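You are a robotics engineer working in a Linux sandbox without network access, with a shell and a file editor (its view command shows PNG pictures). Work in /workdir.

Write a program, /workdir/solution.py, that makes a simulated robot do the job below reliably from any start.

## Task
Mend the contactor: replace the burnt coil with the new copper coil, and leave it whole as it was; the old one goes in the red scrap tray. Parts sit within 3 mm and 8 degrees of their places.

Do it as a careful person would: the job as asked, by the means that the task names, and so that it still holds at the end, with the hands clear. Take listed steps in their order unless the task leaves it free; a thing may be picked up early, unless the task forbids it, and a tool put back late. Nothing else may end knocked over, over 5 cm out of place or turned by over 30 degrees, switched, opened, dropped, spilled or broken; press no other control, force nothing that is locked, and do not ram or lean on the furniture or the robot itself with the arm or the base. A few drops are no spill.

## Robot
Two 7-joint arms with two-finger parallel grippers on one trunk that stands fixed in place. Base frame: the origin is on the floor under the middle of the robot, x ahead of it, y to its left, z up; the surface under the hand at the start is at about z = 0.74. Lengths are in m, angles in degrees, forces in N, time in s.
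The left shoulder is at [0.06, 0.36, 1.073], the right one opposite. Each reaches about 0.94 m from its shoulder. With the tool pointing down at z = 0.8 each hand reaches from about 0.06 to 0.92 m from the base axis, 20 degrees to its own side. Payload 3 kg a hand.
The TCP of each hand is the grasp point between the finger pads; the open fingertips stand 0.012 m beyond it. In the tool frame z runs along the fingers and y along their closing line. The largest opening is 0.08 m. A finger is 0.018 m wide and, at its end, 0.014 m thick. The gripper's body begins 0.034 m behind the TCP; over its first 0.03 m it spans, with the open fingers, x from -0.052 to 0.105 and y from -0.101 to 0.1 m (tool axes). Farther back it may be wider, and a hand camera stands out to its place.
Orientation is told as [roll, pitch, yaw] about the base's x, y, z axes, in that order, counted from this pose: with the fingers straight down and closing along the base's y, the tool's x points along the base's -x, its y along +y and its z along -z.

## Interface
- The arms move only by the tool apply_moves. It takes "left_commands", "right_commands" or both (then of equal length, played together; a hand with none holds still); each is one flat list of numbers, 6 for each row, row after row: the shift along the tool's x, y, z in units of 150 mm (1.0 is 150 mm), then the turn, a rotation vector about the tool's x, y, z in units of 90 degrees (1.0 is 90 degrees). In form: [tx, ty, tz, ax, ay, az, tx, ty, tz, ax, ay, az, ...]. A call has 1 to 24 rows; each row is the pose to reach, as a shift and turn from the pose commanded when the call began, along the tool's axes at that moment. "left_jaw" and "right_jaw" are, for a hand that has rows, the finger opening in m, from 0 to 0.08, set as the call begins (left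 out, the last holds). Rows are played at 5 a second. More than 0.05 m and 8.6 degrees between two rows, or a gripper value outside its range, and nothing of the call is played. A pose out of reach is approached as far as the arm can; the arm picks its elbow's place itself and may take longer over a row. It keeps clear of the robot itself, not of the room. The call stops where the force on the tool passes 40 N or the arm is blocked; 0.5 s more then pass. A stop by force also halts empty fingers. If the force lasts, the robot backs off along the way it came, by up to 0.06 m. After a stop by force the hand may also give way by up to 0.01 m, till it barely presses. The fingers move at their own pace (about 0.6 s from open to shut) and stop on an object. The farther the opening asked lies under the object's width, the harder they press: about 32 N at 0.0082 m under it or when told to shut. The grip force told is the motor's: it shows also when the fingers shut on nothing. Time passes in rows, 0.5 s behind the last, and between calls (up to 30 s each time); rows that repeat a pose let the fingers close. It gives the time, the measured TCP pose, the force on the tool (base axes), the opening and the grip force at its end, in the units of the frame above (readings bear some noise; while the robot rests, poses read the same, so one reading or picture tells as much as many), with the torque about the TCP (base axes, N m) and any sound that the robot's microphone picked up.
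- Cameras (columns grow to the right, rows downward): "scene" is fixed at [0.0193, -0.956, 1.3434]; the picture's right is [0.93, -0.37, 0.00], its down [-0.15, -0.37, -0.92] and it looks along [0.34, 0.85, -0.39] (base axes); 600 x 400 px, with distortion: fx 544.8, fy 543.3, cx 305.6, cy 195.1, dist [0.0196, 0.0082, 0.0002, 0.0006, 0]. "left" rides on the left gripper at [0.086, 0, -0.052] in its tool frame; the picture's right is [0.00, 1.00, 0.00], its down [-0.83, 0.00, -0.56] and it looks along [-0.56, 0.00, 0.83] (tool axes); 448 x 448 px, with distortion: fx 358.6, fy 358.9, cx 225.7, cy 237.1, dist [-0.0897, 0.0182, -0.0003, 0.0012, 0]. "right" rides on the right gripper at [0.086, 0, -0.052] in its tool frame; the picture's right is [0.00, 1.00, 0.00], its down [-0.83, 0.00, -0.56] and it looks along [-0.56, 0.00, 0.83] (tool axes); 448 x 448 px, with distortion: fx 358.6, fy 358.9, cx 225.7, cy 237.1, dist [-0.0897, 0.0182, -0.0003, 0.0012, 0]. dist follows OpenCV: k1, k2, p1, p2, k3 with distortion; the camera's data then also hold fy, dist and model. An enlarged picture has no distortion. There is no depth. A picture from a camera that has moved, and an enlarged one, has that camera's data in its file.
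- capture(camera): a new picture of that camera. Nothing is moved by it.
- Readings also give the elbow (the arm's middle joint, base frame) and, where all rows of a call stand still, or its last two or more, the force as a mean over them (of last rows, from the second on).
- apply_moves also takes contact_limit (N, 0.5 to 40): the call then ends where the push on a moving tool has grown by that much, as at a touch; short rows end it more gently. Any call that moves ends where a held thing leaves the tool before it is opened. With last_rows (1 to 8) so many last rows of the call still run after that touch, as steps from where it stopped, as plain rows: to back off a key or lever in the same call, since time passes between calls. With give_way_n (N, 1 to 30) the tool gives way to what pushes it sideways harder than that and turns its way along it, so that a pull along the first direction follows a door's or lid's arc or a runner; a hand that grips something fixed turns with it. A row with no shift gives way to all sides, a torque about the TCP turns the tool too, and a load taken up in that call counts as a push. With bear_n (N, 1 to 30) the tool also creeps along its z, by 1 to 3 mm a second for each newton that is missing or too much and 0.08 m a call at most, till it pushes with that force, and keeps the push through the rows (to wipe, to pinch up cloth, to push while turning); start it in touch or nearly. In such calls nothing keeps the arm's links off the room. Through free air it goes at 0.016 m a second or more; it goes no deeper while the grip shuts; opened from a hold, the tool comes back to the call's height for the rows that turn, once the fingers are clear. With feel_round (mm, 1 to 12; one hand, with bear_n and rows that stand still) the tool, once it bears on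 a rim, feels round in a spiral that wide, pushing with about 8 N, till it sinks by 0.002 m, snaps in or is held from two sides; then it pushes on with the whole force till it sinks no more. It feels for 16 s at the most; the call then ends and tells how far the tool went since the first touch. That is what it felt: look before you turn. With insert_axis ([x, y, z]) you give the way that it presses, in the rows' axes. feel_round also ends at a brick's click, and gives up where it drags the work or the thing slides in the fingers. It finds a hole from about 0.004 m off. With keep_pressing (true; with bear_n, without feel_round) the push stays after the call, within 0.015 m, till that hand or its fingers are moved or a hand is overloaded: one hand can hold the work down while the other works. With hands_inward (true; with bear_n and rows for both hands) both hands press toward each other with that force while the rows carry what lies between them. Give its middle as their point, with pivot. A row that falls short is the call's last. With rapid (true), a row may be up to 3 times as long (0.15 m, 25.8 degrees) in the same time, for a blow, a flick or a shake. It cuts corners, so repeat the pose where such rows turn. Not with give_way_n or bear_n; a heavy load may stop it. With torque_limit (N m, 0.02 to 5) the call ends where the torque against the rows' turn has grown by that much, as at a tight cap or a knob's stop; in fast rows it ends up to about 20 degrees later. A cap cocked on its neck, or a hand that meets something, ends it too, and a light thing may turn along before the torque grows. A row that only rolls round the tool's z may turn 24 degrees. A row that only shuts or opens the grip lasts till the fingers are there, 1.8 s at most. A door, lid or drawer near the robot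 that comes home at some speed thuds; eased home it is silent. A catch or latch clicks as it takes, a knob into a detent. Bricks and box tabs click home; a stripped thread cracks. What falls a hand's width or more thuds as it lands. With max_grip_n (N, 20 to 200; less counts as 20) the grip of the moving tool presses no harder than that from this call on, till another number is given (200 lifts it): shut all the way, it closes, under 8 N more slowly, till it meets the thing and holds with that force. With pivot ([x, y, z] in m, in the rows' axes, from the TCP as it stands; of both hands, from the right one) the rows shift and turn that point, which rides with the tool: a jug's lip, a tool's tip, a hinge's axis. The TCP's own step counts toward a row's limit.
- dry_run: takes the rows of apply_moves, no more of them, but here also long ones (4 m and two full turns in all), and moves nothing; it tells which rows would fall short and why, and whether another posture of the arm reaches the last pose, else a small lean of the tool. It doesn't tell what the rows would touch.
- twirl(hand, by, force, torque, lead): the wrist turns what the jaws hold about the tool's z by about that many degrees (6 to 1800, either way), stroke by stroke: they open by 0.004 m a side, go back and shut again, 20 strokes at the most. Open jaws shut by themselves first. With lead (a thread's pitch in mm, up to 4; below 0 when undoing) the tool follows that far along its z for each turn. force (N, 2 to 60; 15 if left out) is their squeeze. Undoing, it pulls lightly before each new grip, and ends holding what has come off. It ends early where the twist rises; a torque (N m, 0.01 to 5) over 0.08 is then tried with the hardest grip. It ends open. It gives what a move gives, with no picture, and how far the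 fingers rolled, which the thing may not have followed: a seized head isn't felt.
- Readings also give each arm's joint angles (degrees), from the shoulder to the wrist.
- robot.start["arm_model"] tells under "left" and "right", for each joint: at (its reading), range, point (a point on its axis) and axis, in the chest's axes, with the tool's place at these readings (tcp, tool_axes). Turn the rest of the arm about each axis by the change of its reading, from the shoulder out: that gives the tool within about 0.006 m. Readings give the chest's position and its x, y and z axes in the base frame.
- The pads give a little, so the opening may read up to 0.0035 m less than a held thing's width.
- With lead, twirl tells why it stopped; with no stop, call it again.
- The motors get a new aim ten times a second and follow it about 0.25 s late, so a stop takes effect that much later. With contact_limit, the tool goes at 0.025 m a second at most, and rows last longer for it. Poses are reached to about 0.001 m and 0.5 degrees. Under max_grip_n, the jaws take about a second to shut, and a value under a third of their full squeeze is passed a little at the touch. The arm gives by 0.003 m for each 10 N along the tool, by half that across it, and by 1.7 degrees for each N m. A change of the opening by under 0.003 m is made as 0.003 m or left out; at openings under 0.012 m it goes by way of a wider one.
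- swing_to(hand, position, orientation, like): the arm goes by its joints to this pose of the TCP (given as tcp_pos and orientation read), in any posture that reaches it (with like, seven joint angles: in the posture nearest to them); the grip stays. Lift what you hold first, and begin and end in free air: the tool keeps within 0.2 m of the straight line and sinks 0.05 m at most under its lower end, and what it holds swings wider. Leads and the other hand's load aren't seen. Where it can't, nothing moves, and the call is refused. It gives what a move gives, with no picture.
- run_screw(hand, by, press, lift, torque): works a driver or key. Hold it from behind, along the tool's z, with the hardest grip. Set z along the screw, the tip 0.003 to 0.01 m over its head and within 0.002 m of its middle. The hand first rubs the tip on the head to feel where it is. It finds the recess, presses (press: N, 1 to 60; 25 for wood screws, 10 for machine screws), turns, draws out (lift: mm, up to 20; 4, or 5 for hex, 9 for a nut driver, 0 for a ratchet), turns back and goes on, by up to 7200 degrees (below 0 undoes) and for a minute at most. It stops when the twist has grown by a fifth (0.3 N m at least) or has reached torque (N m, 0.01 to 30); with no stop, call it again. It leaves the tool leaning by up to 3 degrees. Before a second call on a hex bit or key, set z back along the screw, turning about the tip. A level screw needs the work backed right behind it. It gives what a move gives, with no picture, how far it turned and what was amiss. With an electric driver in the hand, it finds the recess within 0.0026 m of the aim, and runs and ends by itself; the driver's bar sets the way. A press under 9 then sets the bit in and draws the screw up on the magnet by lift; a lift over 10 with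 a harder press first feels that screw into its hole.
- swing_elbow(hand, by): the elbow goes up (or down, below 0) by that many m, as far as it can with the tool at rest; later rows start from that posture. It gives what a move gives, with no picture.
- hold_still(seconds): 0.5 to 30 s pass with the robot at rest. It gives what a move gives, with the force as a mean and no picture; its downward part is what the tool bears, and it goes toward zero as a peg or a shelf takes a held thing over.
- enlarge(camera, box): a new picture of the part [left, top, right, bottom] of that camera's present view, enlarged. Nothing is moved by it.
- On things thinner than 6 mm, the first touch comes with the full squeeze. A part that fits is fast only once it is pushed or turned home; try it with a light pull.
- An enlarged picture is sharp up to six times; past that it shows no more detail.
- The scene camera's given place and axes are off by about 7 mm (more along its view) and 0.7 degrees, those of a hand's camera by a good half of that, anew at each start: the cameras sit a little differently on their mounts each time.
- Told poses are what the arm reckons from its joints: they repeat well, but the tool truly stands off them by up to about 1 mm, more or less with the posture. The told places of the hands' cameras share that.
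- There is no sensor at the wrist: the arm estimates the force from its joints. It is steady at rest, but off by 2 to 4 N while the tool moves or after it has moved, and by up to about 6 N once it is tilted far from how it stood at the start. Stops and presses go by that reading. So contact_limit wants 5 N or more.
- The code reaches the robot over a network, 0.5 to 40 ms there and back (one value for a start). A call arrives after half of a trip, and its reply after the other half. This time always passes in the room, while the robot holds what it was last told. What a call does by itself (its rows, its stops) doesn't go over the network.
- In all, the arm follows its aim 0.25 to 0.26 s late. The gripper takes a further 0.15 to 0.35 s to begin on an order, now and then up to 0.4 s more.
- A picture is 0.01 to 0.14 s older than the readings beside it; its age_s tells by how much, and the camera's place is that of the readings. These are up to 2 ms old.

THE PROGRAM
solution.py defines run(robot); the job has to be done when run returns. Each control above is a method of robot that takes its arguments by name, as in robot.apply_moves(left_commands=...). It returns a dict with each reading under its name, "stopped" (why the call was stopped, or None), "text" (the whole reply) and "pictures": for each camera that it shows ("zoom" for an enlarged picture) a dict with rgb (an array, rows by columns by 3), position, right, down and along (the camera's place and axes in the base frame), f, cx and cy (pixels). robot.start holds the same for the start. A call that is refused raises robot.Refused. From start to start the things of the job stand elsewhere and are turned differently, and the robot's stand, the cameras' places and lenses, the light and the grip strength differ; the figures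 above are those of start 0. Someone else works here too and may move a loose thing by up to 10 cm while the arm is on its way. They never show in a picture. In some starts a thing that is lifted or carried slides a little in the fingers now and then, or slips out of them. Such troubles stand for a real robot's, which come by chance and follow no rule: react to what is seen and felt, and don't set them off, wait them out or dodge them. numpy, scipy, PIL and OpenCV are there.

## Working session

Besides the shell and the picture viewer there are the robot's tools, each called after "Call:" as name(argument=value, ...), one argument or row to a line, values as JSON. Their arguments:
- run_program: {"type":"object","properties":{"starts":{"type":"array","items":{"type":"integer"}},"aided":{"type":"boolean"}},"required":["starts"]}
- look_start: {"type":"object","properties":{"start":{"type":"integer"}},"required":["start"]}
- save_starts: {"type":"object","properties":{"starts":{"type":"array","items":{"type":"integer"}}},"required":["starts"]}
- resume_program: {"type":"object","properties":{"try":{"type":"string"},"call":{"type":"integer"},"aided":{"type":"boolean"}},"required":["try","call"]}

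Start 0 reads:
time: 0.0
left_tcp_pos: [0.4739, 0.2691, 1.061]
left_orientation: [0.0, 0.1, 0.1]
left_ft_force: [0.0, 0.0, 0.0]
left_moment: [0.0, 0.0, 0.0]
left_finger_gap: 0.0799
left_grasp_force: 0.0
left_joint angles: [4.8, -20.8, 7.2, 142.0, 3.0, 58.8, 10.1]
left_elbow: [0.0232, 0.3532, 1.3969]
right_tcp_pos: [0.5204, -0.1194, 1.0655]
right_orientation: [0.0, 0.0, 0.0]
right_ft_force: [0.0, 0.0, 0.0]
right_moment: [0.0, 0.0, 0.0]
right_finger_gap: 0.0799
right_grasp_force: 0.0
right_joint angles: [22.6, -4.4, 4.9, 124.6, 0.4, 59.8, 27.3]
right_elbow: [0.1108, -0.3309, 1.3939]
chest position: [0.0001, 0.0, 1.0732]
chest axes: [[1.0, 0.0004, 0.0], [-0.0004, 1.0, 0.0], [0.0, 0.0, 1.0]]
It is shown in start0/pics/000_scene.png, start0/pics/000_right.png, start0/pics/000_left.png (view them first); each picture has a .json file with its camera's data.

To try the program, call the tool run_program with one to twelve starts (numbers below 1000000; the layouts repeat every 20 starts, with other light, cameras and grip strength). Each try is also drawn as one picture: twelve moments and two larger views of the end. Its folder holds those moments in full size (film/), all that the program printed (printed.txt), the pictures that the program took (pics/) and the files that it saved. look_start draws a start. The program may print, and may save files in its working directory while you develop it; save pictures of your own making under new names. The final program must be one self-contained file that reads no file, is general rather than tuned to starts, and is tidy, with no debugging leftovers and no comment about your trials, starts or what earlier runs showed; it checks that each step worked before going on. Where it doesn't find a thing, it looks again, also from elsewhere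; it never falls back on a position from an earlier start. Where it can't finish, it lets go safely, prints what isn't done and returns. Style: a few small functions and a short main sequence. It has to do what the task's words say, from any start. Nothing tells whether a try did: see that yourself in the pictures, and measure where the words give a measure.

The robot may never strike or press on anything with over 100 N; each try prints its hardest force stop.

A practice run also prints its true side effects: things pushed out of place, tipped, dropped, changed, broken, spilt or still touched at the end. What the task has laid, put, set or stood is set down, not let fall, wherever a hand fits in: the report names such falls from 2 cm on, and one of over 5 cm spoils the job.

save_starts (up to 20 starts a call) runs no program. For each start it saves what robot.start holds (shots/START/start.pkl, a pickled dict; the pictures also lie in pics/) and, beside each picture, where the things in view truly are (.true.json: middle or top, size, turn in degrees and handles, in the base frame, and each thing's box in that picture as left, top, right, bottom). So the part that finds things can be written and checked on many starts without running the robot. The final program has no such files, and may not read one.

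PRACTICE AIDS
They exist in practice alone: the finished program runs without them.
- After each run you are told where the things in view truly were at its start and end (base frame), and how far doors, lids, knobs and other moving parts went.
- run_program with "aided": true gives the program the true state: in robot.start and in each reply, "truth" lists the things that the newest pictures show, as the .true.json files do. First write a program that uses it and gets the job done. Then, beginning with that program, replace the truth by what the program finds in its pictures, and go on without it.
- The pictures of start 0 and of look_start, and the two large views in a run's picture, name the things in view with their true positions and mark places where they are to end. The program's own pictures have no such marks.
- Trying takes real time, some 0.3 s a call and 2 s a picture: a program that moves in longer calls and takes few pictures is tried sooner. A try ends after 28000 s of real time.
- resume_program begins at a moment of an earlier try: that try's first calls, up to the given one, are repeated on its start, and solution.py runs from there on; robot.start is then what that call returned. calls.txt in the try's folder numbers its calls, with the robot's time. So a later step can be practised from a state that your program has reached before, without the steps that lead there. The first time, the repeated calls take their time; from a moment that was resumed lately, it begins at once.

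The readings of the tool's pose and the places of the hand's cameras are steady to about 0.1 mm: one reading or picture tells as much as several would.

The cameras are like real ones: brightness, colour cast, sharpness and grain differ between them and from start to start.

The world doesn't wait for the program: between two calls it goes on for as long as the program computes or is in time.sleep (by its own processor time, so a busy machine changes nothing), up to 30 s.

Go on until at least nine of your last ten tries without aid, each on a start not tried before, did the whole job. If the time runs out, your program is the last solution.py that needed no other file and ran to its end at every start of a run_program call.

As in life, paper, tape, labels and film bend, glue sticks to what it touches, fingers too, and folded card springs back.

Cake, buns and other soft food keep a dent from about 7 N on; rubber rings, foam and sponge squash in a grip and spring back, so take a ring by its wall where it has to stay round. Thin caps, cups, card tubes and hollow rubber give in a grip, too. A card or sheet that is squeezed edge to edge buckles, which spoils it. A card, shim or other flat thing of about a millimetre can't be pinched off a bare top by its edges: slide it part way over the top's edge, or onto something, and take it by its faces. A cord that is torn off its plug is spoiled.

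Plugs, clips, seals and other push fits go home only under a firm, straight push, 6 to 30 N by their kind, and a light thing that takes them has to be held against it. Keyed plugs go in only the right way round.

```bash
cd /workdir; ls -laR . | head -50; for f in start0/pics/*.json; do echo $f; cat $f; echo; done; nproc; free -g; python3 -c "import cv2, scipy, numpy; print(cv2.__version__, scipy.__version__, numpy.__version__)"; pip list 2>/dev/null
```

```text
.:
total 16
drwxr-xr-x  4 agent agent 4096 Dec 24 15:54 .
drwxr-xr-x 22 root  root  4096 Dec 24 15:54 ..
drwxr-xr-x  2 agent agent 4096 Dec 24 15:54 pics
drwxr-xr-x  3 agent agent 4096 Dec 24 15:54 start0

./pics:
total 8
drwxr-xr-x 2 agent agent 4096 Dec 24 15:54 .
drwxr-xr-x 4 agent agent 4096 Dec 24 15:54 ..

./start0:
total 12
drwxr-xr-x 3 agent agent 4096 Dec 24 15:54 .
drwxr-xr-x 4 agent agent 4096 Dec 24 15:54 ..
drwxr-xr-x 2 agent agent 4096 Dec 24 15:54 pics

./start0/pics:
total 808
drwxr-xr-x 2 agent agent   4096 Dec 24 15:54 .
drwxr-xr-x 3 agent agent   4096 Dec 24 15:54 ..
-rw-r--r-- 1 agent agent    272 Jan  1  1970 000_left.json
-rw-r--r-- 1 agent agent 262984 Jan  1  1970 000_left.png
-rw-r--r-- 1 agent agent    270 Jan  1  1970 000_right.json
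-rw-r--r-- 1 agent agent 252983 Jan  1  1970 000_right.png
-rw-r--r-- 1 agent agent    275 Jan  1  1970 000_scene.json
-rw-r--r-- 1 agent agent 282748 Jan  1  1970 000_scene.png
start0/pics/000_left.json
{"position": [0.3876, 0.2691, 1.1129], "right": [-0.0033, 1.0, 0.0021], "down": [0.8271, 0.0016, 0.562], "along": [0.562, 0.0036, -0.8271], "f": 358.6, "cx": 225.7, "cy": 237.1, "fy": 358.9, "dist": [-0.0897, 0.0182, -0.0003, 0.0012, 0], "model": "radial", "age_s": 0.092}
start0/pics/000_right.json
{"position": [0.434, -0.1184, 1.1168], "right": [-0.0013, 1.0, 0.002], "down": [0.8264, -0.0, 0.5631], "along": [0.5631, 0.0024, -0.8264], "f": 358.6, "cx": 225.7, "cy": 237.1, "fy": 358.9, "dist": [-0.0897, 0.0182, -0.0003, 0.0012, 0], "model": "radial", "age_s": 0.09}
start0/pics/000_scene.json
{"position": [0.0193, -0.956, 1.3434], "right": [0.9281, -0.3723, 0.0], "down": [-0.1468, -0.3661, -0.9189], "along": [0.3421, 0.8529, -0.3944], "f": 544.8, "cx": 305.6, "cy": 195.1, "fy": 543.3, "dist": [0.0196, 0.0082, 0.0002, 0.0006, 0], "model": "radial", "age_s": 0.087}
2
               total        used        free      shared  buff/cache   available
Mem:               3           0           3           0           0           3
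Swap:              0           0           0
4.12.0 1.16.1 2.3.5
```

View /workdir/start0/pics/000_scene.png

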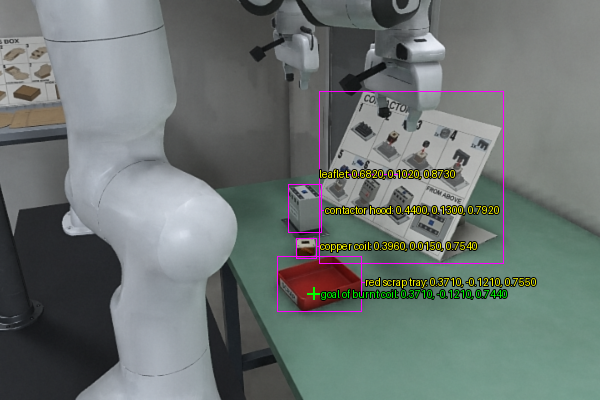

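View /workdir/start0/pics/000_right.png

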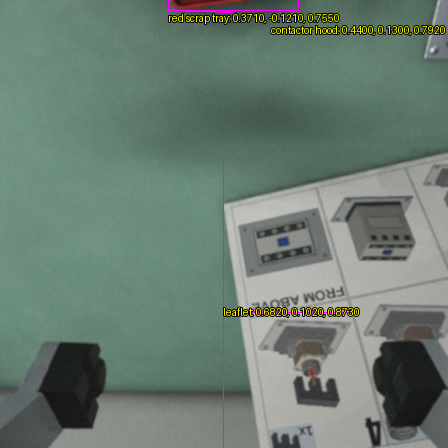

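View /workdir/start0/pics/000_left.png

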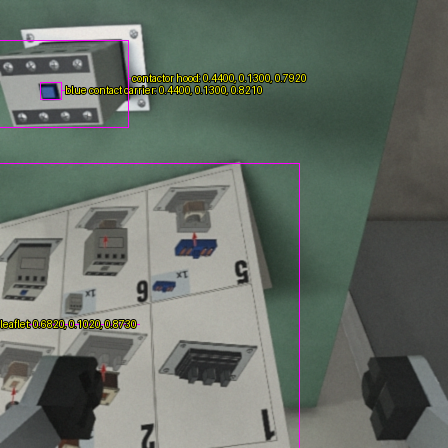

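Call:
save_starts(
  starts=[0,1,2,3,4,5,6,7,8,9,10,11,12,13,14,15,16,17,18,19],
)

```text
shots/0: start.pkl, pics/000_scene.true.json, pics/000_right.true.json, pics/000_left.true.json
shots/1: start.pkl, pics/000_scene.true.json, pics/000_right.true.json, pics/000_left.true.json
shots/2: start.pkl, pics/000_scene.true.json, pics/000_right.true.json, pics/000_left.true.json
shots/3: start.pkl, pics/000_scene.true.json, pics/000_right.true.json, pics/000_left.true.json
shots/4: start.pkl, pics/000_scene.true.json, pics/000_right.true.json, pics/000_left.true.json
shots/5: start.pkl, pics/000_scene.true.json, pics/000_right.true.json, pics/000_left.true.json
shots/6: start.pkl, pics/000_scene.true.json, pics/000_right.true.json, pics/000_left.true.json
shots/7: start.pkl, pics/000_scene.true.json, pics/000_right.true.json, pics/000_left.true.json
shots/8: start.pkl, pics/000_scene.true.json, pics/000_right.true.json, pics/000_left.true.json
shots/9: start.pkl, pics/000_scene.true.json, pics/000_right.true.json, pics/000_left.true.json
shots/10: start.pkl, pics/000_scene.true.json, pics/000_right.true.json, pics/000_left.true.json
shots/11: start.pkl, pics/000_scene.true.json, pics/000_right.true.json, pics/000_left.true.json
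shots/12: start.pkl, pics/000_scene.true.json, pics/000_right.true.json, pics/000_left.true.json
shots/13: start.pkl, pics/000_scene.true.json, pics/000_right.true.json, pics/000_left.true.json
shots/14: start.pkl, pics/000_scene.true.json, pics/000_right.true.json, pics/000_left.true.json
shots/15: start.pkl, pics/000_scene.true.json, pics/000_right.true.json, pics/000_left.true.json
shots/16: start.pkl, pics/000_scene.true.json, pics/000_right.true.json, pics/000_left.true.json
shots/17: start.pkl, pics/000_scene.true.json, pics/000_right.true.json, pics/000_left.true.json
shots/18: start.pkl, pics/000_scene.true.json, pics/000_right.true.json, pics/000_left.true.json
shots/19: start.pkl, pics/000_scene.true.json, pics/000_right.true.json, pics/000_left.true.json
```

```bash
cd /workdir; ls -R shots | head -40; cat shots/0/pics/*.true.json
```

```text
shots:
0
1
10
11
12
13
14
15
16
17
18
19
2
3
4
5
6
7
8
9

shots/0:
pics
start.pkl

shots/0/pics:
000_left.json
000_left.png
000_left.true.json
000_right.json
000_right.png
000_right.true.json
000_scene.json
000_scene.png
000_scene.true.json

shots/1:
pics
start.pkl
{"time_s": 0.0, "things": [{"name": "copper coil", "centre": [0.396, 0.015, 0.754], "size": [0.036, 0.04, 0.028], "yaw": 74.0, "tilt": 0, "foot_top_z": [0.74, 0.768]}, {"name": "blue contact carrier", "centre": [0.44, 0.13, 0.821], "size": [0.064, 0.03, 0.028], "yaw": -90.0, "tilt": 0, "foot_top_z": [0.807, 0.835], "box": [40, 82, 61, 99]}, {"name": "contactor hood", "centre": [0.44, 0.13, 0.792], "size": [0.076, 0.054, 0.08], "yaw": -90.0, "tilt": 0, "foot_top_z": [0.752, 0.832], "box": [-9, 40, 128, 127]}, {"name": "red scrap tray", "top": [0.371, -0.121, 0.744], "size": [0.1, 0.12], "yaw": -83.0}, {"name": "red scrap tray", "centre": [0.371, -0.121, 0.755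], "size": [0.11, 0.13, 0.03], "yaw": -83.0, "tilt": 0, "foot_top_z": [0.74, 0.77]}, {"name": "leaflet", "centre": [0.682, 0.102, 0.873], "size": [0.42, 0.193, 0.265], "yaw": -75.0, "tilt": 0, "foot_top_z": [0.74, 1.005], "box": [-18, 163, 299, 481]}]}{"time_s": 0.0, "things": [{"name": "copper coil", "centre": [0.396, 0.015, 0.754], "size": [0.036, 0.04, 0.028], "yaw": 74.0, "tilt": 0, "foot_top_z": [0.74, 0.768]}, {"name": "blue contact carrier", "centre": [0.44, 0.13, 0.821], "size": [0.064, 0.03, 0.028], "yaw": -90.0, "tilt": 0, "foot_top_z": [0.807, 0.835]}, {"name": "contactor hood", "centre": [0.44, 0.13, 0.792], "size": [0.076, 0.054, 0.08], "yaw": -90.0, "tilt": 0, "foot_top_z": [0.752, 0.832], "box": [451, 7, 466, 50]}, {"name": "red scrap tray", "top": [0.371, -0.121, 0.744], "size": [0.1, 0.12], "yaw": -83.0}, {"name": "red scrap tray", "centre": [0.371, -0.121, 0.755], "size": [0.11, 0.13, 0.03], "yaw": -83.0, "tilt": 0, "foot_top_z": [0.74, 0.77], "box": [168, -8, 298, 10]}, {"name": "leaflet", "centre": [0.682, 0.102, 0.873], "size": [0.42, 0.193, 0.265], "yaw": -75.0, "tilt": 0, "foot_top_z": [0.74, 1.005], "box": [223, 145, 470, 482]}]}{"time_s": 0.0, "things": [{"name": "copper coil", "centre": [0.396, 0.015, 0.754], "size": [0.036, 0.04, 0.028], "yaw": 74.0, "tilt": 0, "foot_top_z": [0.74, 0.768], "box": [296, 238, 316, 258]}, {"name": "blue contact carrier", "centre": [0.44, 0.13, 0.821], "size": [0.064, 0.03, 0.028], "yaw": -90.0, "tilt": 0, "foot_top_z": [0.807, 0.835]}, {"name": "contactor hood", "centre": [0.44, 0.13, 0.792], "size": [0.076, 0.054, 0.08], "yaw": -90.0, "tilt": 0, "foot_top_z": [0.752, 0.832], "box": [288, 184, 321, 232]}, {"name": "red scrap tray", "top": [0.371, -0.121, 0.744], "size": [0.1, 0.12], "yaw": -83.0}, {"name": "red scrap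 tray", "centre": [0.371, -0.121, 0.755], "size": [0.11, 0.13, 0.03], "yaw": -83.0, "tilt": 0, "foot_top_z": [0.74, 0.77], "box": [277, 256, 361, 311]}, {"name": "leaflet", "centre": [0.682, 0.102, 0.873], "size": [0.42, 0.193, 0.265], "yaw": -75.0, "tilt": 0, "foot_top_z": [0.74, 1.005], "box": [319, 91, 503, 263]}]}
```

```bash
cd /workdir; cat > show_truth.py <<'E'
import json,pickle
for s in range(20):
    t=json.load(open(f'shots/{s}/pics/000_scene.true.json'))
    st=pickle.load(open(f'shots/{s}/start.pkl','rb'))
    print(s, st['left_tcp_pos'], st['right_tcp_pos'], st['pictures']['scene']['position'], st['chest position'])
    for x in t['things']:
        if 'centre' in x: print('   ',x['name'],x['centre'],x['size'],x['yaw'],x['foot_top_z'])
E
python3 show_truth.py; python3 -c "
import pickle
st=pickle.load(open('/workdir/shots/0/start.pkl','rb'))
for k,v in st.items():
    if k=='pictures':
        for c,p in v.items(): print(c,{a:(b if a!='rgb' else b.shape) for a,b in p.items()})
    else: print(k,v)
"
python3 -c "
from PIL import Image
W=Image.new('RGB',(2400,2000))
for s in range(20):
    W.paste(Image.open(f'/workdir/shots/{s}/pics/000_scene.png'),((s%4)*600,(s//4)*400))
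W.save('/workdir/pics/all_scene.png')
"
```

```text
0 [0.4739, 0.2691, 1.061] [0.5204, -0.1194, 1.0655] [ 0.0193 -0.956   1.3434] [0.0001, 0.0, 1.0732]
    copper coil [0.396, 0.015, 0.754] [0.036, 0.04, 0.028] 74.0 [0.74, 0.768]
    blue contact carrier [0.44, 0.13, 0.821] [0.064, 0.03, 0.028] -90.0 [0.807, 0.835]
    contactor hood [0.44, 0.13, 0.792] [0.076, 0.054, 0.08] -90.0 [0.752, 0.832]
    red scrap tray [0.371, -0.121, 0.755] [0.11, 0.13, 0.03] -83.0 [0.74, 0.77]
    leaflet [0.682, 0.102, 0.873] [0.42, 0.193, 0.265] -75.0 [0.74, 1.005]
1 [0.6124, 0.2863, 0.9958] [0.6331, -0.1737, 1.0392] [ 0.1964 -0.6885  1.1136] [-0.0, -0.0001, 1.073]
    copper coil [0.419, 0.128, 0.754] [0.036, 0.04, 0.028] -17.0 [0.74, 0.768]
    blue contact carrier [0.49, 0.08, 0.821] [0.064, 0.03, 0.028] -90.0 [0.807, 0.835]
    contactor hood [0.49, 0.08, 0.792] [0.076, 0.054, 0.08] -90.0 [0.752, 0.832]
    leaflet [0.758, 0.085, 0.873] [0.42, 0.193, 0.265] -71.0 [0.74, 1.005]
    red scrap tray [0.461, -0.132, 0.755] [0.11, 0.13, 0.03] -71.0 [0.74, 0.77]
2 [0.5871, 0.3437, 1.0195] [0.6022, -0.1755, 0.9972] [0.0833 0.676  1.2463] [-0.0, -0.0001, 1.0728]
    copper coil [0.521, 0.175, 0.754] [0.036, 0.04, 0.028] -84.0 [0.74, 0.768]
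    blue contact carrier [0.49, 0.08, 0.821] [0.064, 0.03, 0.028] -90.0 [0.807, 0.835]
    contactor hood [0.49, 0.08, 0.792] [0.076, 0.054, 0.08] -90.0 [0.752, 0.832]
    red scrap tray [0.551, -0.21, 0.755] [0.11, 0.13, 0.03] -78.0 [0.74, 0.77]
    leaflet [0.792, -0.001, 0.873] [0.42, 0.193, 0.265] -76.0 [0.74, 1.005]
3 [0.4074, 0.3215, 1.0194] [0.6016, -0.1368, 1.0254] [-0.0559 -0.9296  1.2037] [-0.0002, -0.0001, 1.0728]
    copper coil [0.58, 0.188, 0.754] [0.036, 0.04, 0.028] -12.0 [0.74, 0.768]
    blue contact carrier [0.49, 0.13, 0.821] [0.064, 0.03, 0.028] -90.0 [0.807, 0.835]
    contactor hood [0.49, 0.13, 0.792] [0.076, 0.054, 0.08] -90.0 [0.752, 0.832]
    red scrap tray [0.457, -0.115, 0.755] [0.11, 0.13, 0.03] -64.0 [0.74, 0.77]
    leaflet [0.732, 0.205, 0.873] [0.42, 0.193, 0.265] -85.0 [0.74, 1.005]
4 [0.4671, 0.3156, 1.0871] [0.4797, -0.0723, 1.0321] [0.1248 0.7282 1.2463] [-0.0, -0.0002, 1.0731]
    copper coil [0.392, 0.095, 0.754] [0.036, 0.04, 0.028] -67.0 [0.74, 0.768]
    blue contact carrier [0.49, 0.13, 0.821] [0.064, 0.03, 0.028] -90.0 [0.807, 0.835]
    contactor hood [0.49, 0.13, 0.792] [0.076, 0.054, 0.08] -90.0 [0.752, 0.832]
    red scrap tray [0.486, -0.134, 0.755] [0.11, 0.13, 0.03] -106.0 [0.74, 0.77]
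    leaflet [0.758, 0.049, 0.873] [0.42, 0.193, 0.265] -88.0 [0.74, 1.005]
5 [0.4755, 0.2485, 0.9941] [0.6545, -0.2061, 1.0414] [-0.1855  0.1806  1.1888] [-0.0001, 0.0002, 1.073]
    copper coil [0.481, 0.052, 0.754] [0.036, 0.04, 0.028] -30.0 [0.74, 0.768]
    blue contact carrier [0.573, 0.12, 0.821] [0.064, 0.03, 0.028] -45.0 [0.807, 0.835]
    contactor hood [0.573, 0.12, 0.792] [0.076, 0.054, 0.08] -45.0 [0.752, 0.832]
    red scrap tray [0.656, -0.113, 0.755] [0.11, 0.13, 0.03] -32.0 [0.74, 0.77]
    leaflet [0.856, 0.273, 0.873] [0.42, 0.193, 0.265] -27.0 [0.74, 1.005]
6 [0.4764, 0.2085, 1.0292] [0.6158, -0.326, 1.0386] [ 0.0829 -0.6979  1.2189] [0.0001, 0.0001, 1.0731]
    copper coil [0.548, -0.139, 0.754] [0.036, 0.04, 0.028] -49.0 [0.74, 0.768]
    blue contact carrier [0.49, 0.03, 0.821] [0.064, 0.03, 0.028] -90.0 [0.807, 0.835]
    contactor hood [0.49, 0.03, 0.792] [0.076, 0.054, 0.08] -90.0 [0.752, 0.832]
    red scrap tray [0.423, -0.151, 0.755] [0.11, 0.13, 0.03] -87.0 [0.74, 0.77]
    leaflet [0.785, -0.038, 0.873] [0.42, 0.193, 0.265] -93.0 [0.74, 1.005]
7 [0.542, 0.349, 1.0705] [0.5398, -0.2005, 1.0942] [0.2086 0.8107 1.1041] [0.0002, 0.0001, 1.073]
    copper coil [0.601, 0.071, 0.754] [0.036, 0.04, 0.028] 96.0 [0.74, 0.768]
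    blue contact carrier [0.49, 0.08, 0.821] [0.064, 0.03, 0.028] -90.0 [0.807, 0.835]
    contactor hood [0.49, 0.08, 0.792] [0.076, 0.054, 0.08] -90.0 [0.752, 0.832]
    red scrap tray [0.395, -0.088, 0.755] [0.11, 0.13, 0.03] -87.0 [0.74, 0.77]
    leaflet [0.79, -0.049, 0.873] [0.42, 0.193, 0.265] -105.0 [0.74, 1.005]
8 [0.619, 0.3249, 1.0113] [0.5537, -0.1941, 1.077] [0.1637 0.7362 1.2012] [-0.0, -0.0001, 1.0729]
    copper coil [0.631, 0.038, 0.754] [0.036, 0.04, 0.028] -80.0 [0.74, 0.768]
    blue contact carrier [0.54, 0.08, 0.821] [0.064, 0.03, 0.028] -90.0 [0.807, 0.835]
    contactor hood [0.54, 0.08, 0.792] [0.076, 0.054, 0.08] -90.0 [0.752, 0.832]
    red scrap tray [0.458, -0.071, 0.755] [0.11, 0.13, 0.03] -135.0 [0.74, 0.77]
    leaflet [0.84, 0.06, 0.873] [0.42, 0.193, 0.265] -106.0 [0.74, 1.005]
9 [0.5414, 0.2631, 1.0009] [0.5068, -0.1806, 1.0643] [ 0.7212 -1.1178  1.2723] [-0.0, -0.0001, 1.073]
    copper coil [0.462, 0.043, 0.754] [0.036, 0.04, 0.028] -71.0 [0.74, 0.768]
    blue contact carrier [0.573, 0.12, 0.821] [0.064, 0.03, 0.028] -45.0 [0.807, 0.835]
    contactor hood [0.573, 0.12, 0.792] [0.076, 0.054, 0.08] -45.0 [0.752, 0.832]
    leaflet [0.763, 0.372, 0.873] [0.42, 0.193, 0.265] -61.0 [0.74, 1.005]
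    red scrap tray [0.747, -0.053, 0.755] [0.11, 0.13, 0.03] -54.0 [0.74, 0.77]
10 [0.5305, 0.2192, 0.9896] [0.6218, -0.2846, 1.0694] [ 0.1527 -0.681   1.1861] [0.0, -0.0001, 1.073]
    copper coil [0.564, -0.164, 0.754] [0.036, 0.04, 0.028] 163.0 [0.74, 0.768]
    blue contact carrier [0.54, 0.03, 0.821] [0.064, 0.03, 0.028] -90.0 [0.807, 0.835]
    contactor hood [0.54, 0.03, 0.792] [0.076, 0.054, 0.08] -90.0 [0.752, 0.832]
    leaflet [0.83, -0.083, 0.873] [0.42, 0.193, 0.265] -102.0 [0.74, 1.005]
    red scrap tray [0.455, -0.169, 0.755] [0.11, 0.13, 0.03] 86.0 [0.74, 0.77]
11 [0.5154, 0.3041, 1.0538] [0.4819, -0.0552, 0.9932] [-0.0176  0.7711  1.1917] [-0.0, 0.0001, 1.073]
    copper coil [0.383, 0.127, 0.754] [0.036, 0.04, 0.028] -22.0 [0.74, 0.768]
    blue contact carrier [0.49, 0.13, 0.821] [0.064, 0.03, 0.028] -90.0 [0.807, 0.835]
    contactor hood [0.49, 0.13, 0.792] [0.076, 0.054, 0.08] -90.0 [0.752, 0.832]
    red scrap tray [0.539, -0.047, 0.755] [0.11, 0.13, 0.03] -148.0 [0.74, 0.77]
    leaflet [0.806, 0.176, 0.873] [0.42, 0.193, 0.265] -100.0 [0.74, 1.005]
12 [0.5366, 0.312, 1.0953] [0.6067, -0.19, 1.0401] [ 0.2218 -1.0089  1.2233] [0.0001, 0.0002, 1.0729]
    copper coil [0.582, 0.014, 0.754] [0.036, 0.04, 0.028] -150.0 [0.74, 0.768]
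    contactor hood [0.49, 0.08, 0.792] [0.076, 0.054, 0.08] -90.0 [0.752, 0.832]
    leaflet [0.765, 0.032, 0.873] [0.42, 0.193, 0.265] -77.0 [0.74, 1.005]
    red scrap tray [0.459, -0.066, 0.755] [0.11, 0.13, 0.03] -76.0 [0.74, 0.77]
13 [0.5515, 0.3211, 1.083] [0.653, -0.1336, 1.0092] [ 0.4808 -0.7335  1.2302] [0.0, -0.0001, 1.0731]
    copper coil [0.559, 0.185, 0.754] [0.036, 0.04, 0.028] 23.0 [0.74, 0.768]
    blue contact carrier [0.49, 0.08, 0.821] [0.064, 0.03, 0.028] -90.0 [0.807, 0.835]
    contactor hood [0.49, 0.08, 0.792] [0.076, 0.054, 0.08] -90.0 [0.752, 0.832]
    leaflet [0.793, -0.037, 0.873] [0.42, 0.193, 0.265] -69.0 [0.74, 1.005]
    red scrap tray [0.45, -0.101, 0.755] [0.11, 0.13, 0.03] -111.0 [0.74, 0.77]
14 [0.4297, 0.3099, 1.0414] [0.6294, -0.1771, 1.0706] [ 0.06   -1.0055  1.2015] [-0.0001, 0.0002, 1.0731]
    copper coil [0.372, 0.033, 0.754] [0.036, 0.04, 0.028] -166.0 [0.74, 0.768]
    blue contact carrier [0.44, 0.13, 0.821] [0.064, 0.03, 0.028] -90.0 [0.807, 0.835]
    contactor hood [0.44, 0.13, 0.792] [0.076, 0.054, 0.08] -90.0 [0.752, 0.832]
    leaflet [0.764, 0.043, 0.873] [0.42, 0.193, 0.265] -94.0 [0.74, 1.005]
    red scrap tray [0.464, -0.105, 0.755] [0.11, 0.13, 0.03] 54.0 [0.74, 0.77]
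15 [0.576, 0.313, 1.0666] [0.6868, -0.1176, 1.0056] [ 0.1588 -0.6432  1.1603] [-0.0001, 0.0001, 1.0728]
    copper coil [0.367, 0.185, 0.754] [0.036, 0.04, 0.028] -152.0 [0.74, 0.768]
    blue contact carrier [0.44, 0.08, 0.821] [0.064, 0.03, 0.028] -90.0 [0.807, 0.835]
    contactor hood [0.44, 0.08, 0.792] [0.076, 0.054, 0.08] -90.0 [0.752, 0.832]
    leaflet [0.662, 0.098, 0.873] [0.42, 0.193, 0.265] -89.0 [0.74, 1.005]
    red scrap tray [0.453, -0.081, 0.755] [0.11, 0.13, 0.03] -124.0 [0.74, 0.77]
16 [0.4594, 0.3059, 1.0761] [0.6647, -0.0324, 1.0706] [-0.5149 -0.4463  1.2414] [0.0001, 0.0, 1.073]
    copper coil [0.591, 0.061, 0.754] [0.036, 0.04, 0.028] -28.0 [0.74, 0.768]
    blue contact carrier [0.49, 0.18, 0.821] [0.064, 0.03, 0.028] -90.0 [0.807, 0.835]
    contactor hood [0.49, 0.18, 0.792] [0.076, 0.054, 0.08] -90.0 [0.752, 0.832]
    leaflet [0.807, 0.176, 0.873] [0.42, 0.193, 0.265] -106.0 [0.74, 1.005]
    red scrap tray [0.397, 0.013, 0.755] [0.11, 0.13, 0.03] 171.0 [0.74, 0.77]
17 [0.467, 0.3106, 1.0471] [0.5991, -0.1291, 1.0206] [ 0.0971 -0.6601  1.0749] [0.0001, -0.0002, 1.0731]
    copper coil [0.497, 0.019, 0.754] [0.036, 0.04, 0.028] 108.0 [0.74, 0.768]
    blue contact carrier [0.44, 0.13, 0.821] [0.064, 0.03, 0.028] -90.0 [0.807, 0.835]
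    contactor hood [0.44, 0.13, 0.792] [0.076, 0.054, 0.08] -90.0 [0.752, 0.832]
    leaflet [0.741, 0.131, 0.873] [0.42, 0.193, 0.265] -73.0 [0.74, 1.005]
    red scrap tray [0.376, -0.085, 0.755] [0.11, 0.13, 0.03] -112.0 [0.74, 0.77]
18 [0.4883, 0.3175, 1.0983] [0.4803, -0.0689, 0.9952] [0.0083 0.726  1.1931] [0.0001, -0.0, 1.0729]
    copper coil [0.554, 0.146, 0.754] [0.036, 0.04, 0.028] 37.0 [0.74, 0.768]
    blue contact carrier [0.44, 0.13, 0.821] [0.064, 0.03, 0.028] -90.0 [0.807, 0.835]
    contactor hood [0.44, 0.13, 0.792] [0.076, 0.054, 0.08] -90.0 [0.752, 0.832]
    red scrap tray [0.506, -0.011, 0.755] [0.11, 0.13, 0.03] 16.0 [0.74, 0.77]
    leaflet [0.719, 0.187, 0.873] [0.42, 0.193, 0.265] -88.0 [0.74, 1.005]
19 [0.565, 0.4111, 1.0915] [0.5792, -0.1198, 1.0597] [0.3867 0.8996 1.0578] [0.0, 0.0, 1.073]
    copper coil [0.534, 0.239, 0.754] [0.036, 0.04, 0.028] 86.0 [0.74, 0.768]
    blue contact carrier [0.54, 0.13, 0.821] [0.064, 0.03, 0.028] -90.0 [0.807, 0.835]
    contactor hood [0.54, 0.13, 0.792] [0.076, 0.054, 0.08] -90.0 [0.752, 0.832]
    red scrap tray [0.47, -0.159, 0.755] [0.11, 0.13, 0.03] -129.0 [0.74, 0.77]
    leaflet [0.761, 0.185, 0.873] [0.42, 0.193, 0.265] -96.0 [0.74, 1.005]
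stopped None
text time: 0.0
left_tcp_pos: [0.4739, 0.2691, 1.061]
left_orientation: [0.0, 0.1, 0.1]
left_ft_force: [0.0, 0.0, 0.0]
left_moment: [0.0, 0.0, 0.0]
left_finger_gap: 0.0799
left_grasp_force: 0.0
left_joint angles: [4.8, -20.8, 7.2, 142.0, 3.0, 58.8, 10.1]
left_elbow: [0.0232, 0.3532, 1.3969]
right_tcp_pos: [0.5204, -0.1194, 1.0655]
right_orientation: [0.0, 0.0, 0.0]
right_ft_force: [0.0, 0.0, 0.0]
right_moment: [0.0, 0.0, 0.0]
right_finger_gap: 0.0799
right_grasp_force: 0.0
right_joint angles: [22.6, -4.4, 4.9, 124.6, 0.4, 59.8, 27.3]
right_elbow: [0.1108, -0.3309, 1.3939]
chest position: [0.0001, 0.0, 1.0732]
chest axes: [[1.0, 0.0004, 0.0], [-0.0004, 1.0, 0.0], [0.0, 0.0, 1.0]]
time 0.0
left_tcp_pos [0.4739, 0.2691, 1.061]
left_orientation [0.0, 0.1, 0.1]
left_ft_force [0.0, 0.0, 0.0]
left_moment [0.0, 0.0, 0.0]
left_finger_gap 0.0799
left_grasp_force 0.0
left_joint angles [4.8, -20.8, 7.2, 142.0, 3.0, 58.8, 10.1]
left_elbow [0.0232, 0.3532, 1.3969]
right_tcp_pos [0.5204, -0.1194, 1.0655]
right_orientation [0.0, 0.0, 0.0]
right_ft_force [0.0, 0.0, 0.0]
right_moment [0.0, 0.0, 0.0]
right_finger_gap 0.0799
right_grasp_force 0.0
right_joint angles [22.6, -4.4, 4.9, 124.6, 0.4, 59.8, 27.3]
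right_elbow [0.1108, -0.3309, 1.3939]
chest position [0.0001, 0.0, 1.0732]
chest axes [[1.0, 0.0004, 0.0], [-0.0004, 1.0, 0.0], [0.0, 0.0, 1.0]]
scene {'position': array([ 0.0193, -0.956 ,  1.3434]), 'right': array([ 0.9281, -0.3723,  0.    ]), 'down': array([-0.1468, -0.3661, -0.9189]), 'along': array([ 0.3421,  0.8529, -0.3944]), 'f': 544.8, 'cx': 305.6, 'cy': 195.1, 'fy': 543.3, 'dist': array([0.0196, 0.0082, 0.0002, 0.0006, 0.    ]), 'model': 'radial', 'age_s': 0.087, 'rgb': (400, 600, 3)}
right {'position': array([ 0.434 , -0.1184,  1.1168]), 'right': array([-0.0013,  1.    ,  0.002 ]), 'down': array([ 0.8264, -0.    ,  0.5631]), 'along': array([ 0.5631,  0.0024, -0.8264]), 'f': 358.6, 'cx': 225.7, 'cy': 237.1, 'fy': 358.9, 'dist': array([-0.0897,  0.0182, -0.0003,  0.0012,  0.    ]), 'model': 'radial', 'age_s': 0.09, 'rgb': (448, 448, 3)}
left {'position': array([0.3876, 0.2691, 1.1129]), 'right': array([-0.0033,  1.    ,  0.0021]), 'down': array([0.8271, 0.0016, 0.562 ]), 'along': array([ 0.562 ,  0.0036, -0.8271]), 'f': 358.6, 'cx': 225.7, 'cy': 237.1, 'fy': 358.9, 'dist': array([-0.0897,  0.0182, -0.0003,  0.0012,  0.    ]), 'model': 'radial', 'age_s': 0.092, 'rgb': (448, 448, 3)}
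arm_model {'left': {'at': [4.81, -20.85, 7.23, 142.05, 3.01, 58.76, 10.07], 'range': [[-164.0, 164.0], [-99.0, 99.0], [-164.0, 164.0], [6.0, 174.0], [-164.0, 164.0], [-33.0, 179.0], [-209.0, 119.0]], 'point': [[0.06, 0.36, 0.0], [0.06, 0.36, 0.0], [-0.0521, 0.3694, 0.2953], [0.0233, 0.3527, 0.3244], [0.3878, 0.284, 0.1952], [0.3878, 0.284, 0.1952], [0.4743, 0.2687, 0.0881]], 'axis': [[0.0, 0.0, -1.0], [0.0838, 0.9965, 0.0], [0.3546, -0.0298, -0.9345], [0.2004, 0.9787, 0.0448], [-0.8413, 0.1484, 0.5198], [0.1737, 0.9848, -0.0001], [0.0014, -0.0002, 1.0]], 'slides': [False, False, False, False, False, False, False], 'tcp': [0.4741, 0.2687, -0.0119], 'tool_axes': [[-1.0, -0.0011, 0.0014], [-0.0011, 1.0, 0.0002], [-0.0014, 0.0002, -1.0]]}, 'right': {'at': [22.64, -4.42, 4.85, 124.61, 0.44, 59.81, 27.31], 'range': [[-164.0, 164.0], [-99.0, 99.0], [-164.0, 164.0], [6.0, 174.0], [-164.0, 164.0], [-33.0, 179.0], [-209.0, 119.0]], 'point': [[0.06, -0.36, 0.0], [0.06, -0.36, 0.0], [0.0375, -0.3694, 0.3151], [0.1105, -0.3314, 0.3214], [0.4421, -0.1598, 0.1995], [0.4421, -0.1598, 0.1995], [0.5203, -0.1195, 0.0925]], 'axis': [[0.0, 0.0, 1.0], [-0.3849, 0.923, 0.0], [-0.0711, -0.0296, 0.997], [-0.4613, 0.8872, -0.0065], [0.7683, 0.3958, -0.5031], [-0.4579, 0.889, 0.0001], [-0.0003, 0.0, -1.0]], 'slides': [False, False, False, False, False, False, False], 'tcp': [0.5203, -0.1195, -0.0075], 'tool_axes': [[-1.0, 0.001, 0.0003], [0.001, 1.0, 0.0], [-0.0003, 0.0, -1.0]]}}
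```

View /workdir/pics/all_scene.png

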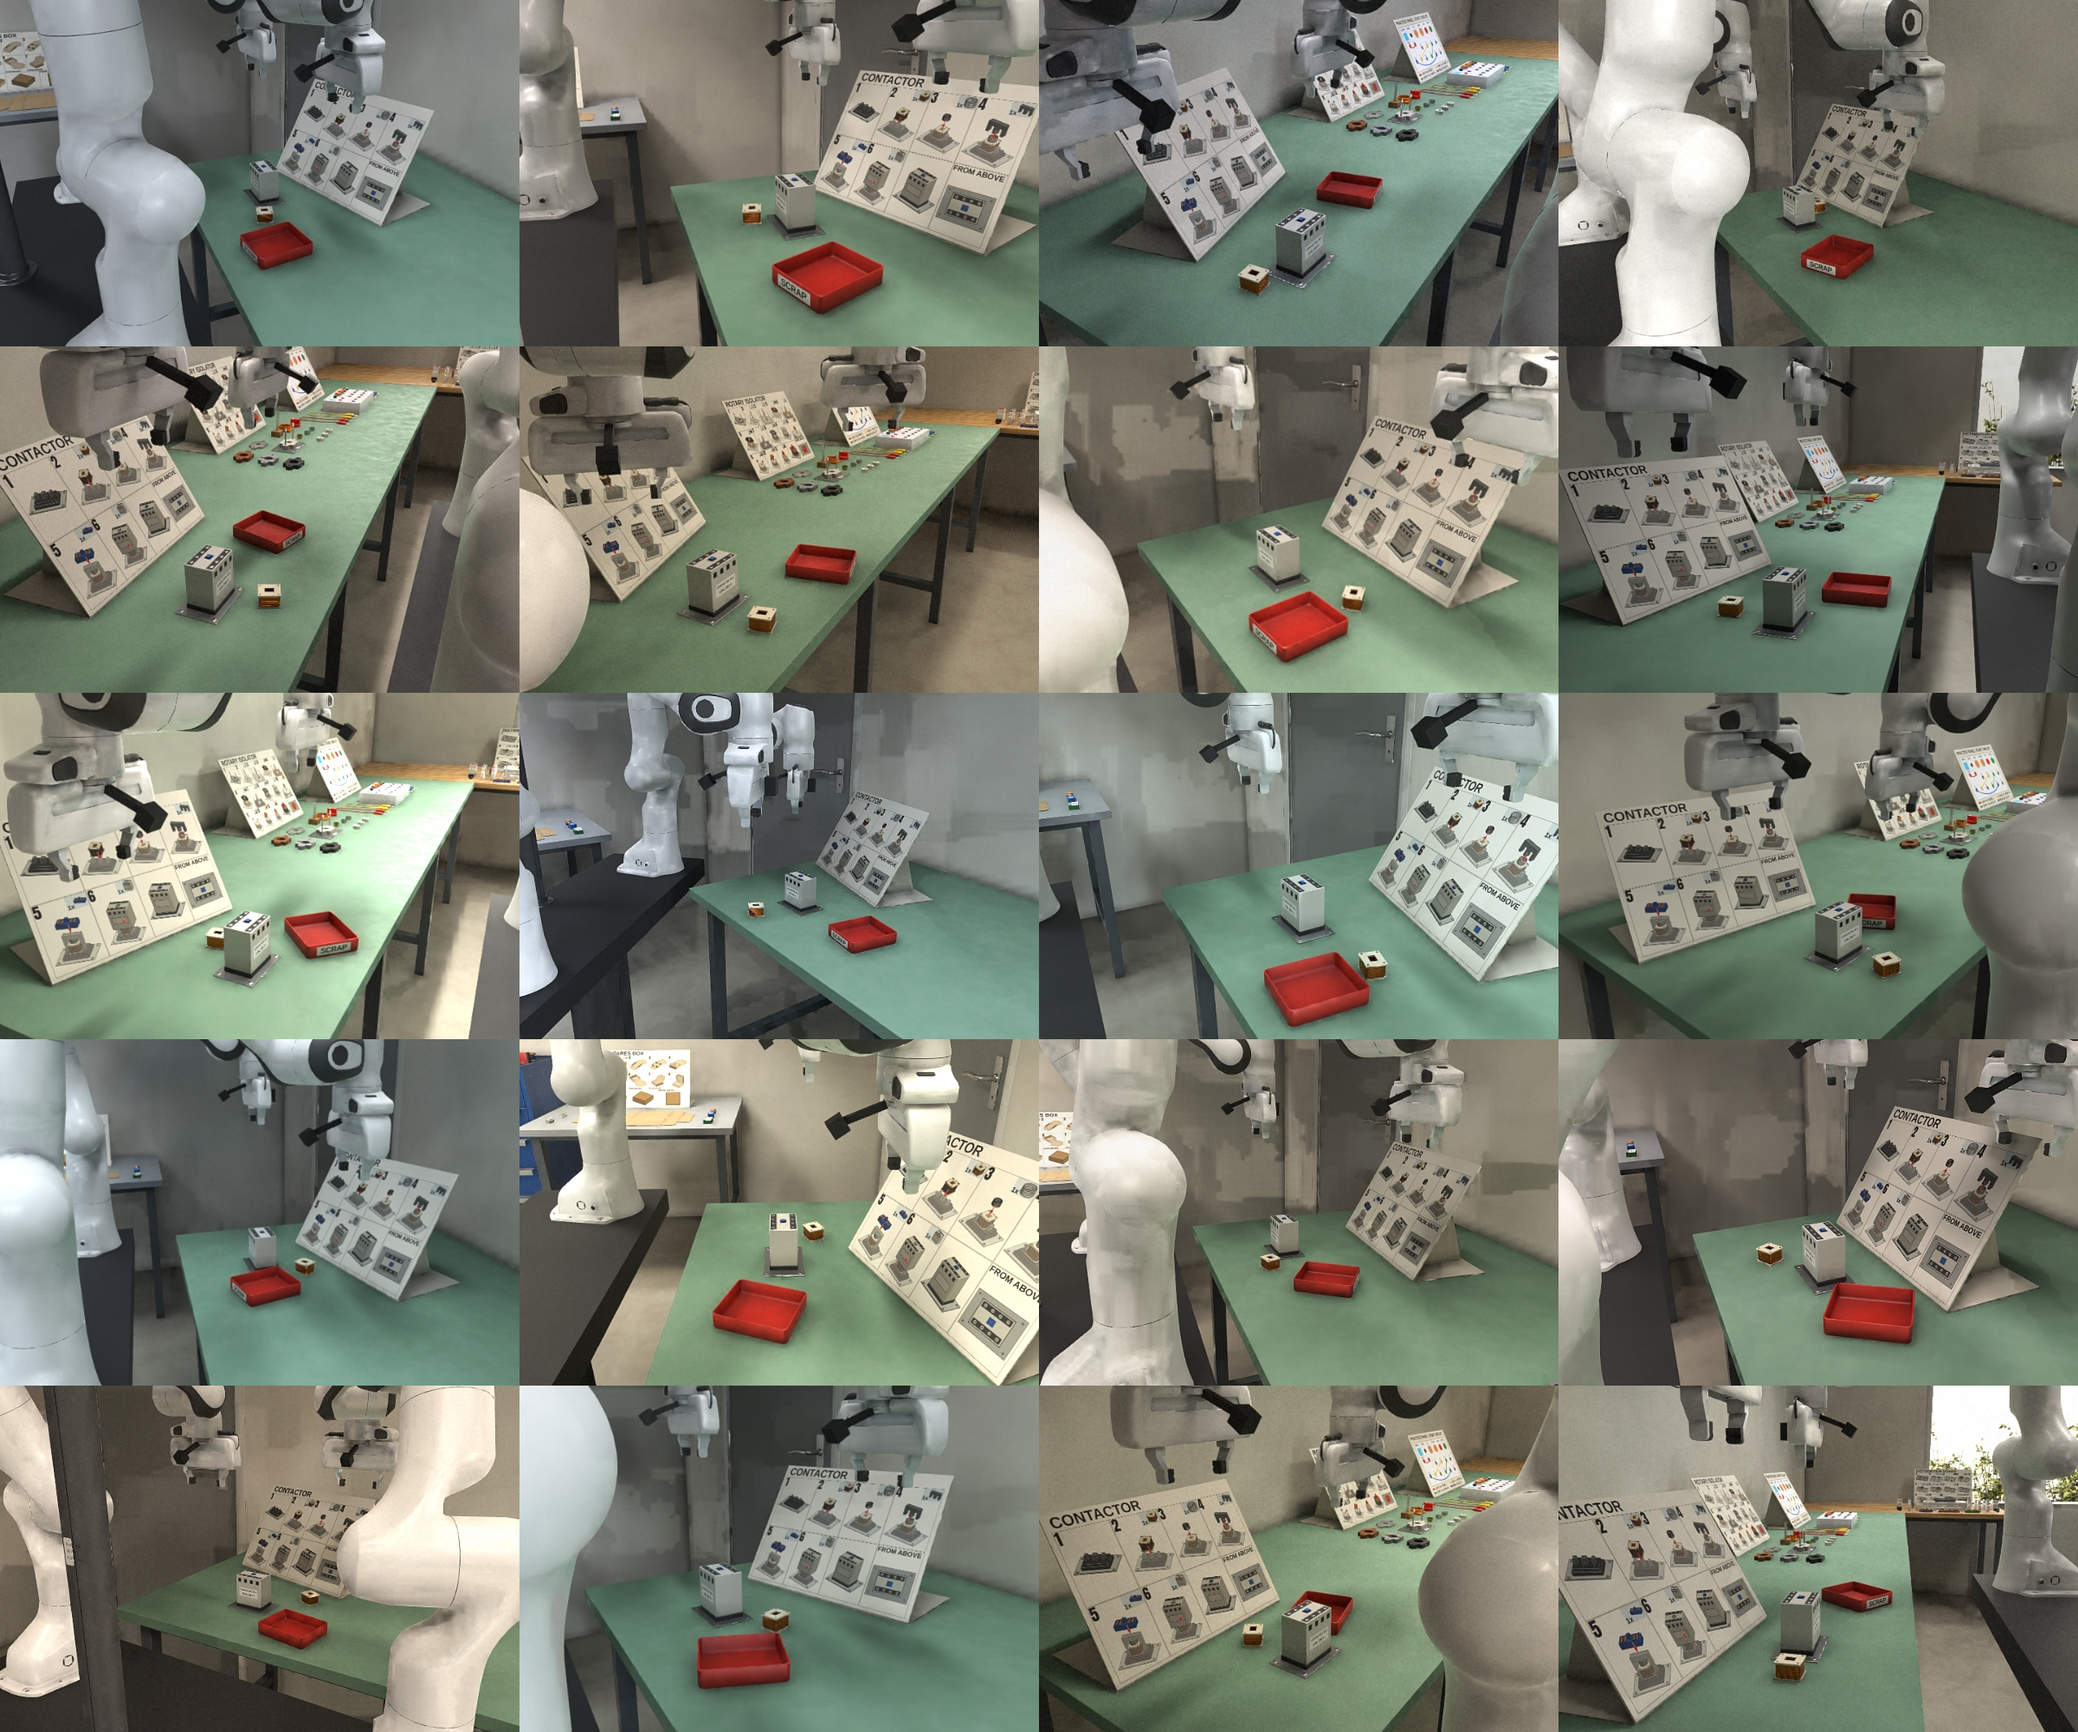

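```bash
cd /workdir; cat > lib0.py <<'E'
import numpy as np, cv2, pickle
from scipy.spatial.transform import Rotation as Rot, Slerp
R0=np.diag([-1.,1.,-1.])
def rot_of(rpy): return Rot.from_euler('xyz',rpy,degrees=True).as_matrix()@R0
class Arm:
    def __init__(s,robot,side):
        s.r=robot; s.side=side; s.last=robot.start
        s.p=np.array(robot.start[side+'_tcp_pos'],float); s.R=rot_of(robot.start[side+'_orientation'])
    def meas(s): return np.array(s.last[s.side+'_tcp_pos']), rot_of(s.last[s.side+'_orientation'])
    def go(s,p,R=None,jaw=None,step=0.04,hold=0,**kw):
        p=np.array(p,float); R=s.R if R is None else R
        d=s.R.T@(p-s.p); rv=Rot.from_matrix(s.R.T@R).as_rotvec(degrees=True)
        n=int(max(1,np.ceil(np.linalg.norm(d)/step),np.ceil(np.linalg.norm(rv)/8)))
        if n+hold>24:
            mid=s.R@Rot.from_rotvec(rv/2,degrees=True).as_matrix()
            s.go((p+s.p)/2,mid,jaw,step,**kw)
            if s.last['stopped']: return s.last
            return s.go(p,R,jaw,step,hold,**kw)
        rows=[np.r_[d*min(i,n)/n/0.15,rv*min(i,n)/n/90] for i in range(1,n+1+hold)]
        a={s.side+'_commands':[float(x) for x in np.ravel(rows)]}
        if jaw is not None: a[s.side+'_jaw']=float(jaw)
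        s.last=s.r.apply_moves(**a,**kw)
        if s.last['stopped']:
            print('STOP',s.last['stopped']); s.p,s.R=s.meas()
        else: s.p,s.R=p,R
        return s.last
    def show(s,tag=''):
        l=s.last; k=s.side
        print(tag,'t',l['time'],'p',l[k+'_tcp_pos'],l[k+'_orientation'],'F',l[k+'_ft_force'],'gap',l[k+'_finger_gap'],l[k+'_grasp_force'],l['stopped'],{a:b for a,b in l.items() if 'sound' in a})
def save(pic,name):
    cv2.imwrite(name+'.png',pic['rgb'][:,:,::-1])
E
cat lib0.py > solution.py; cat >> solution.py <<'E'
def run(robot):
    L=Arm(robot,'left'); Rr=Arm(robot,'right')
    r=robot.enlarge(camera='scene',box=[385,75,600,295]); print(r['text']); print({k:v for k,v in r['pictures']['zoom'].items() if k!='rgb'}, r['pictures']['zoom']['rgb'].shape)
    Rr.go([0.5,-0.3,1.05]); print(Rr.last['text']); print(Rr.last.keys(), Rr.last['pictures'].keys())
    L.go([0.56,0.13,1.03],rot_of([0,-20,15])); L.show()
    r=robot.capture(camera='left')
    for b in ([0,0,448,448],[0,0,150,150],[150,0,300,150],[298,0,448,150],[0,130,150,280],[150,130,300,280],[298,130,448,280]):
        robot.enlarge(camera='left',box=b)
    L.go([0.45,0.08,0.95],rot_of([0,0,0])); L.show()
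    r=robot.capture(camera='left')
    robot.enlarge(camera='left',box=[124,124,324,324])
E
```

```text
(no output)
```

Call:
run_program(
  starts=[1],
  aided=true,
)

```text
start 1: the program ran to its end; ended at 4 s after 14 calls; force stops 0; side effects: none; picture: runs/002_start1/film.png
truly, at the start (base frame, m): copper coil middle [0.419, 0.128, 0.754], turned -17.0 degrees; blue contact carrier middle [0.49, 0.08, 0.821], turned -90.0 degrees; contactor hood middle [0.49, 0.08, 0.792], turned -90.0 degrees; red scrap tray top [0.461, -0.132, 0.744], turned -71.0 degrees; leaflet middle [0.758, 0.085, 0.873], turned -71.0 degrees; red scrap tray middle [0.461, -0.132, 0.755], turned -71.0 degrees
truly, at the end (base frame, m): copper coil middle [0.419, 0.128, 0.754], turned -17.0 degrees; blue contact carrier middle [0.49, 0.08, 0.821], turned -90.0 degrees; contactor hood middle [0.49, 0.08, 0.792], turned -90.0 degrees; red scrap tray top [0.461, -0.132, 0.744], turned -71.0 degrees; red scrap tray middle [0.461, -0.132, 0.755], turned -71.0 degrees; leaflet middle [0.758, 0.085, 0.873], turned -71.0 degrees
1.80 times; it has an f, cx and cy of its own
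{'position': array([ 0.1964, -0.6885,  1.1136]), 'right': array([ 0.9407, -0.3392,  0.    ]), 'down': array([-0.0998, -0.2768, -0.9557]), 'along': array([ 0.3242,  0.8991, -0.2943]), 'f': 962.6, 'cx': 38.2, 'cy': 215.9, 'age_s': 0.059} (396, 600, 3)
time: 1.6
left_tcp_pos: [0.6126, 0.2865, 0.9956]
left_orientation: [0.0, 0.0, 0.1]
left_ft_force: [1.3, -0.4, 0.4]
left_moment: [0.02, 0.04, 0.13]
left_finger_gap: 0.0799
left_grasp_force: 0.0
left_joint angles: [5.9, 6.5, 1.7, 122.1, -0.2, 51.4, 7.8]
left_elbow: [0.1769, 0.3448, 1.3778]
right_tcp_pos: [0.4997, -0.3, 1.0499]
right_orientation: [0.0, -0.2, 0.0]
right_ft_force: [0.8, 0.3, 1.5]
right_moment: [-0.17, -0.19, -0.16]
right_finger_gap: 0.0799
right_grasp_force: 0.0
right_joint angles: [7.7, -16.6, 0.1, 140.1, 0.1, 56.3, 7.7]
right_elbow: [0.049, -0.361, 1.3989]
right joints allow a turn about the tool's z of: [120.0, -260.0]
chest position: [0.0002, -0.0, 1.073]
chest axes: [[1.0, -0.0001, -0.0002], [0.0001, 1.0, -0.0001], [0.0002, 0.0001, 1.0]]
dict_keys(['stopped', 'text', 'time', 'left_tcp_pos', 'left_orientation', 'left_ft_force', 'left_moment', 'left_finger_gap', 'left_grasp_force', 'left_joint angles', 'left_elbow', 'right_tcp_pos', 'right_orientation', 'right_ft_force', 'right_moment', 'right_finger_gap', 'right_grasp_force', 'right_joint angles', 'right_elbow', "right joints allow a turn about the tool's z of", 'chest position', 'chest axes', 'truth', 'pictures']) dict_keys([])
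 t 3.1 p [0.5592, 0.1305, 1.0299] [-0.2, -20.3, 15.0] F [1.0, 1.1, -0.3] gap 0.0799 0.1 None {}
 t 4.5 p [0.4495, 0.0796, 0.95] [-0.1, 0.1, 0.0] F [1.2, -0.2, 1.1] gap 0.0799 0.1 None {}
```

```bash
cd /workdir; ls -R runs; cat runs/002_start1/calls.txt
```

```text
runs:
002_start1

runs/002_start1:
calls.txt
film
film.png
pics
printed.txt
solution.py

runs/002_start1/film:
00_0s.png
01_0s.png
02_0s.png
03_0s.png
04_0s.png
05_0s.png
06_4s.png
07_4s.png
08_4s.png
09_4s.png
10_4s.png
11_4s.png

runs/002_start1/pics:
000_left.json
000_left.png
000_right.json
000_right.png
000_scene.json
000_scene.png
001_zoom.json
001_zoom.png
004_left.json
004_left.png
005_zoom.json
005_zoom.png
006_zoom.json
006_zoom.png
007_zoom.json
007_zoom.png
008_zoom.json
008_zoom.png
009_zoom.json
009_zoom.png
010_zoom.json
010_zoom.png
011_zoom.json
011_zoom.png
013_left.json
013_left.png
014_zoom.json
014_zoom.png
1 0.0 s enlarge
2 1.6 s apply_moves
3 3.1 s apply_moves
4 3.1 s capture
5 3.1 s enlarge
6 3.1 s enlarge
7 3.1 s enlarge
8 3.1 s enlarge
9 3.1 s enlarge
10 3.1 s enlarge
11 3.1 s enlarge
12 4.5 s apply_moves
13 4.5 s capture
14 4.5 s enlarge
```

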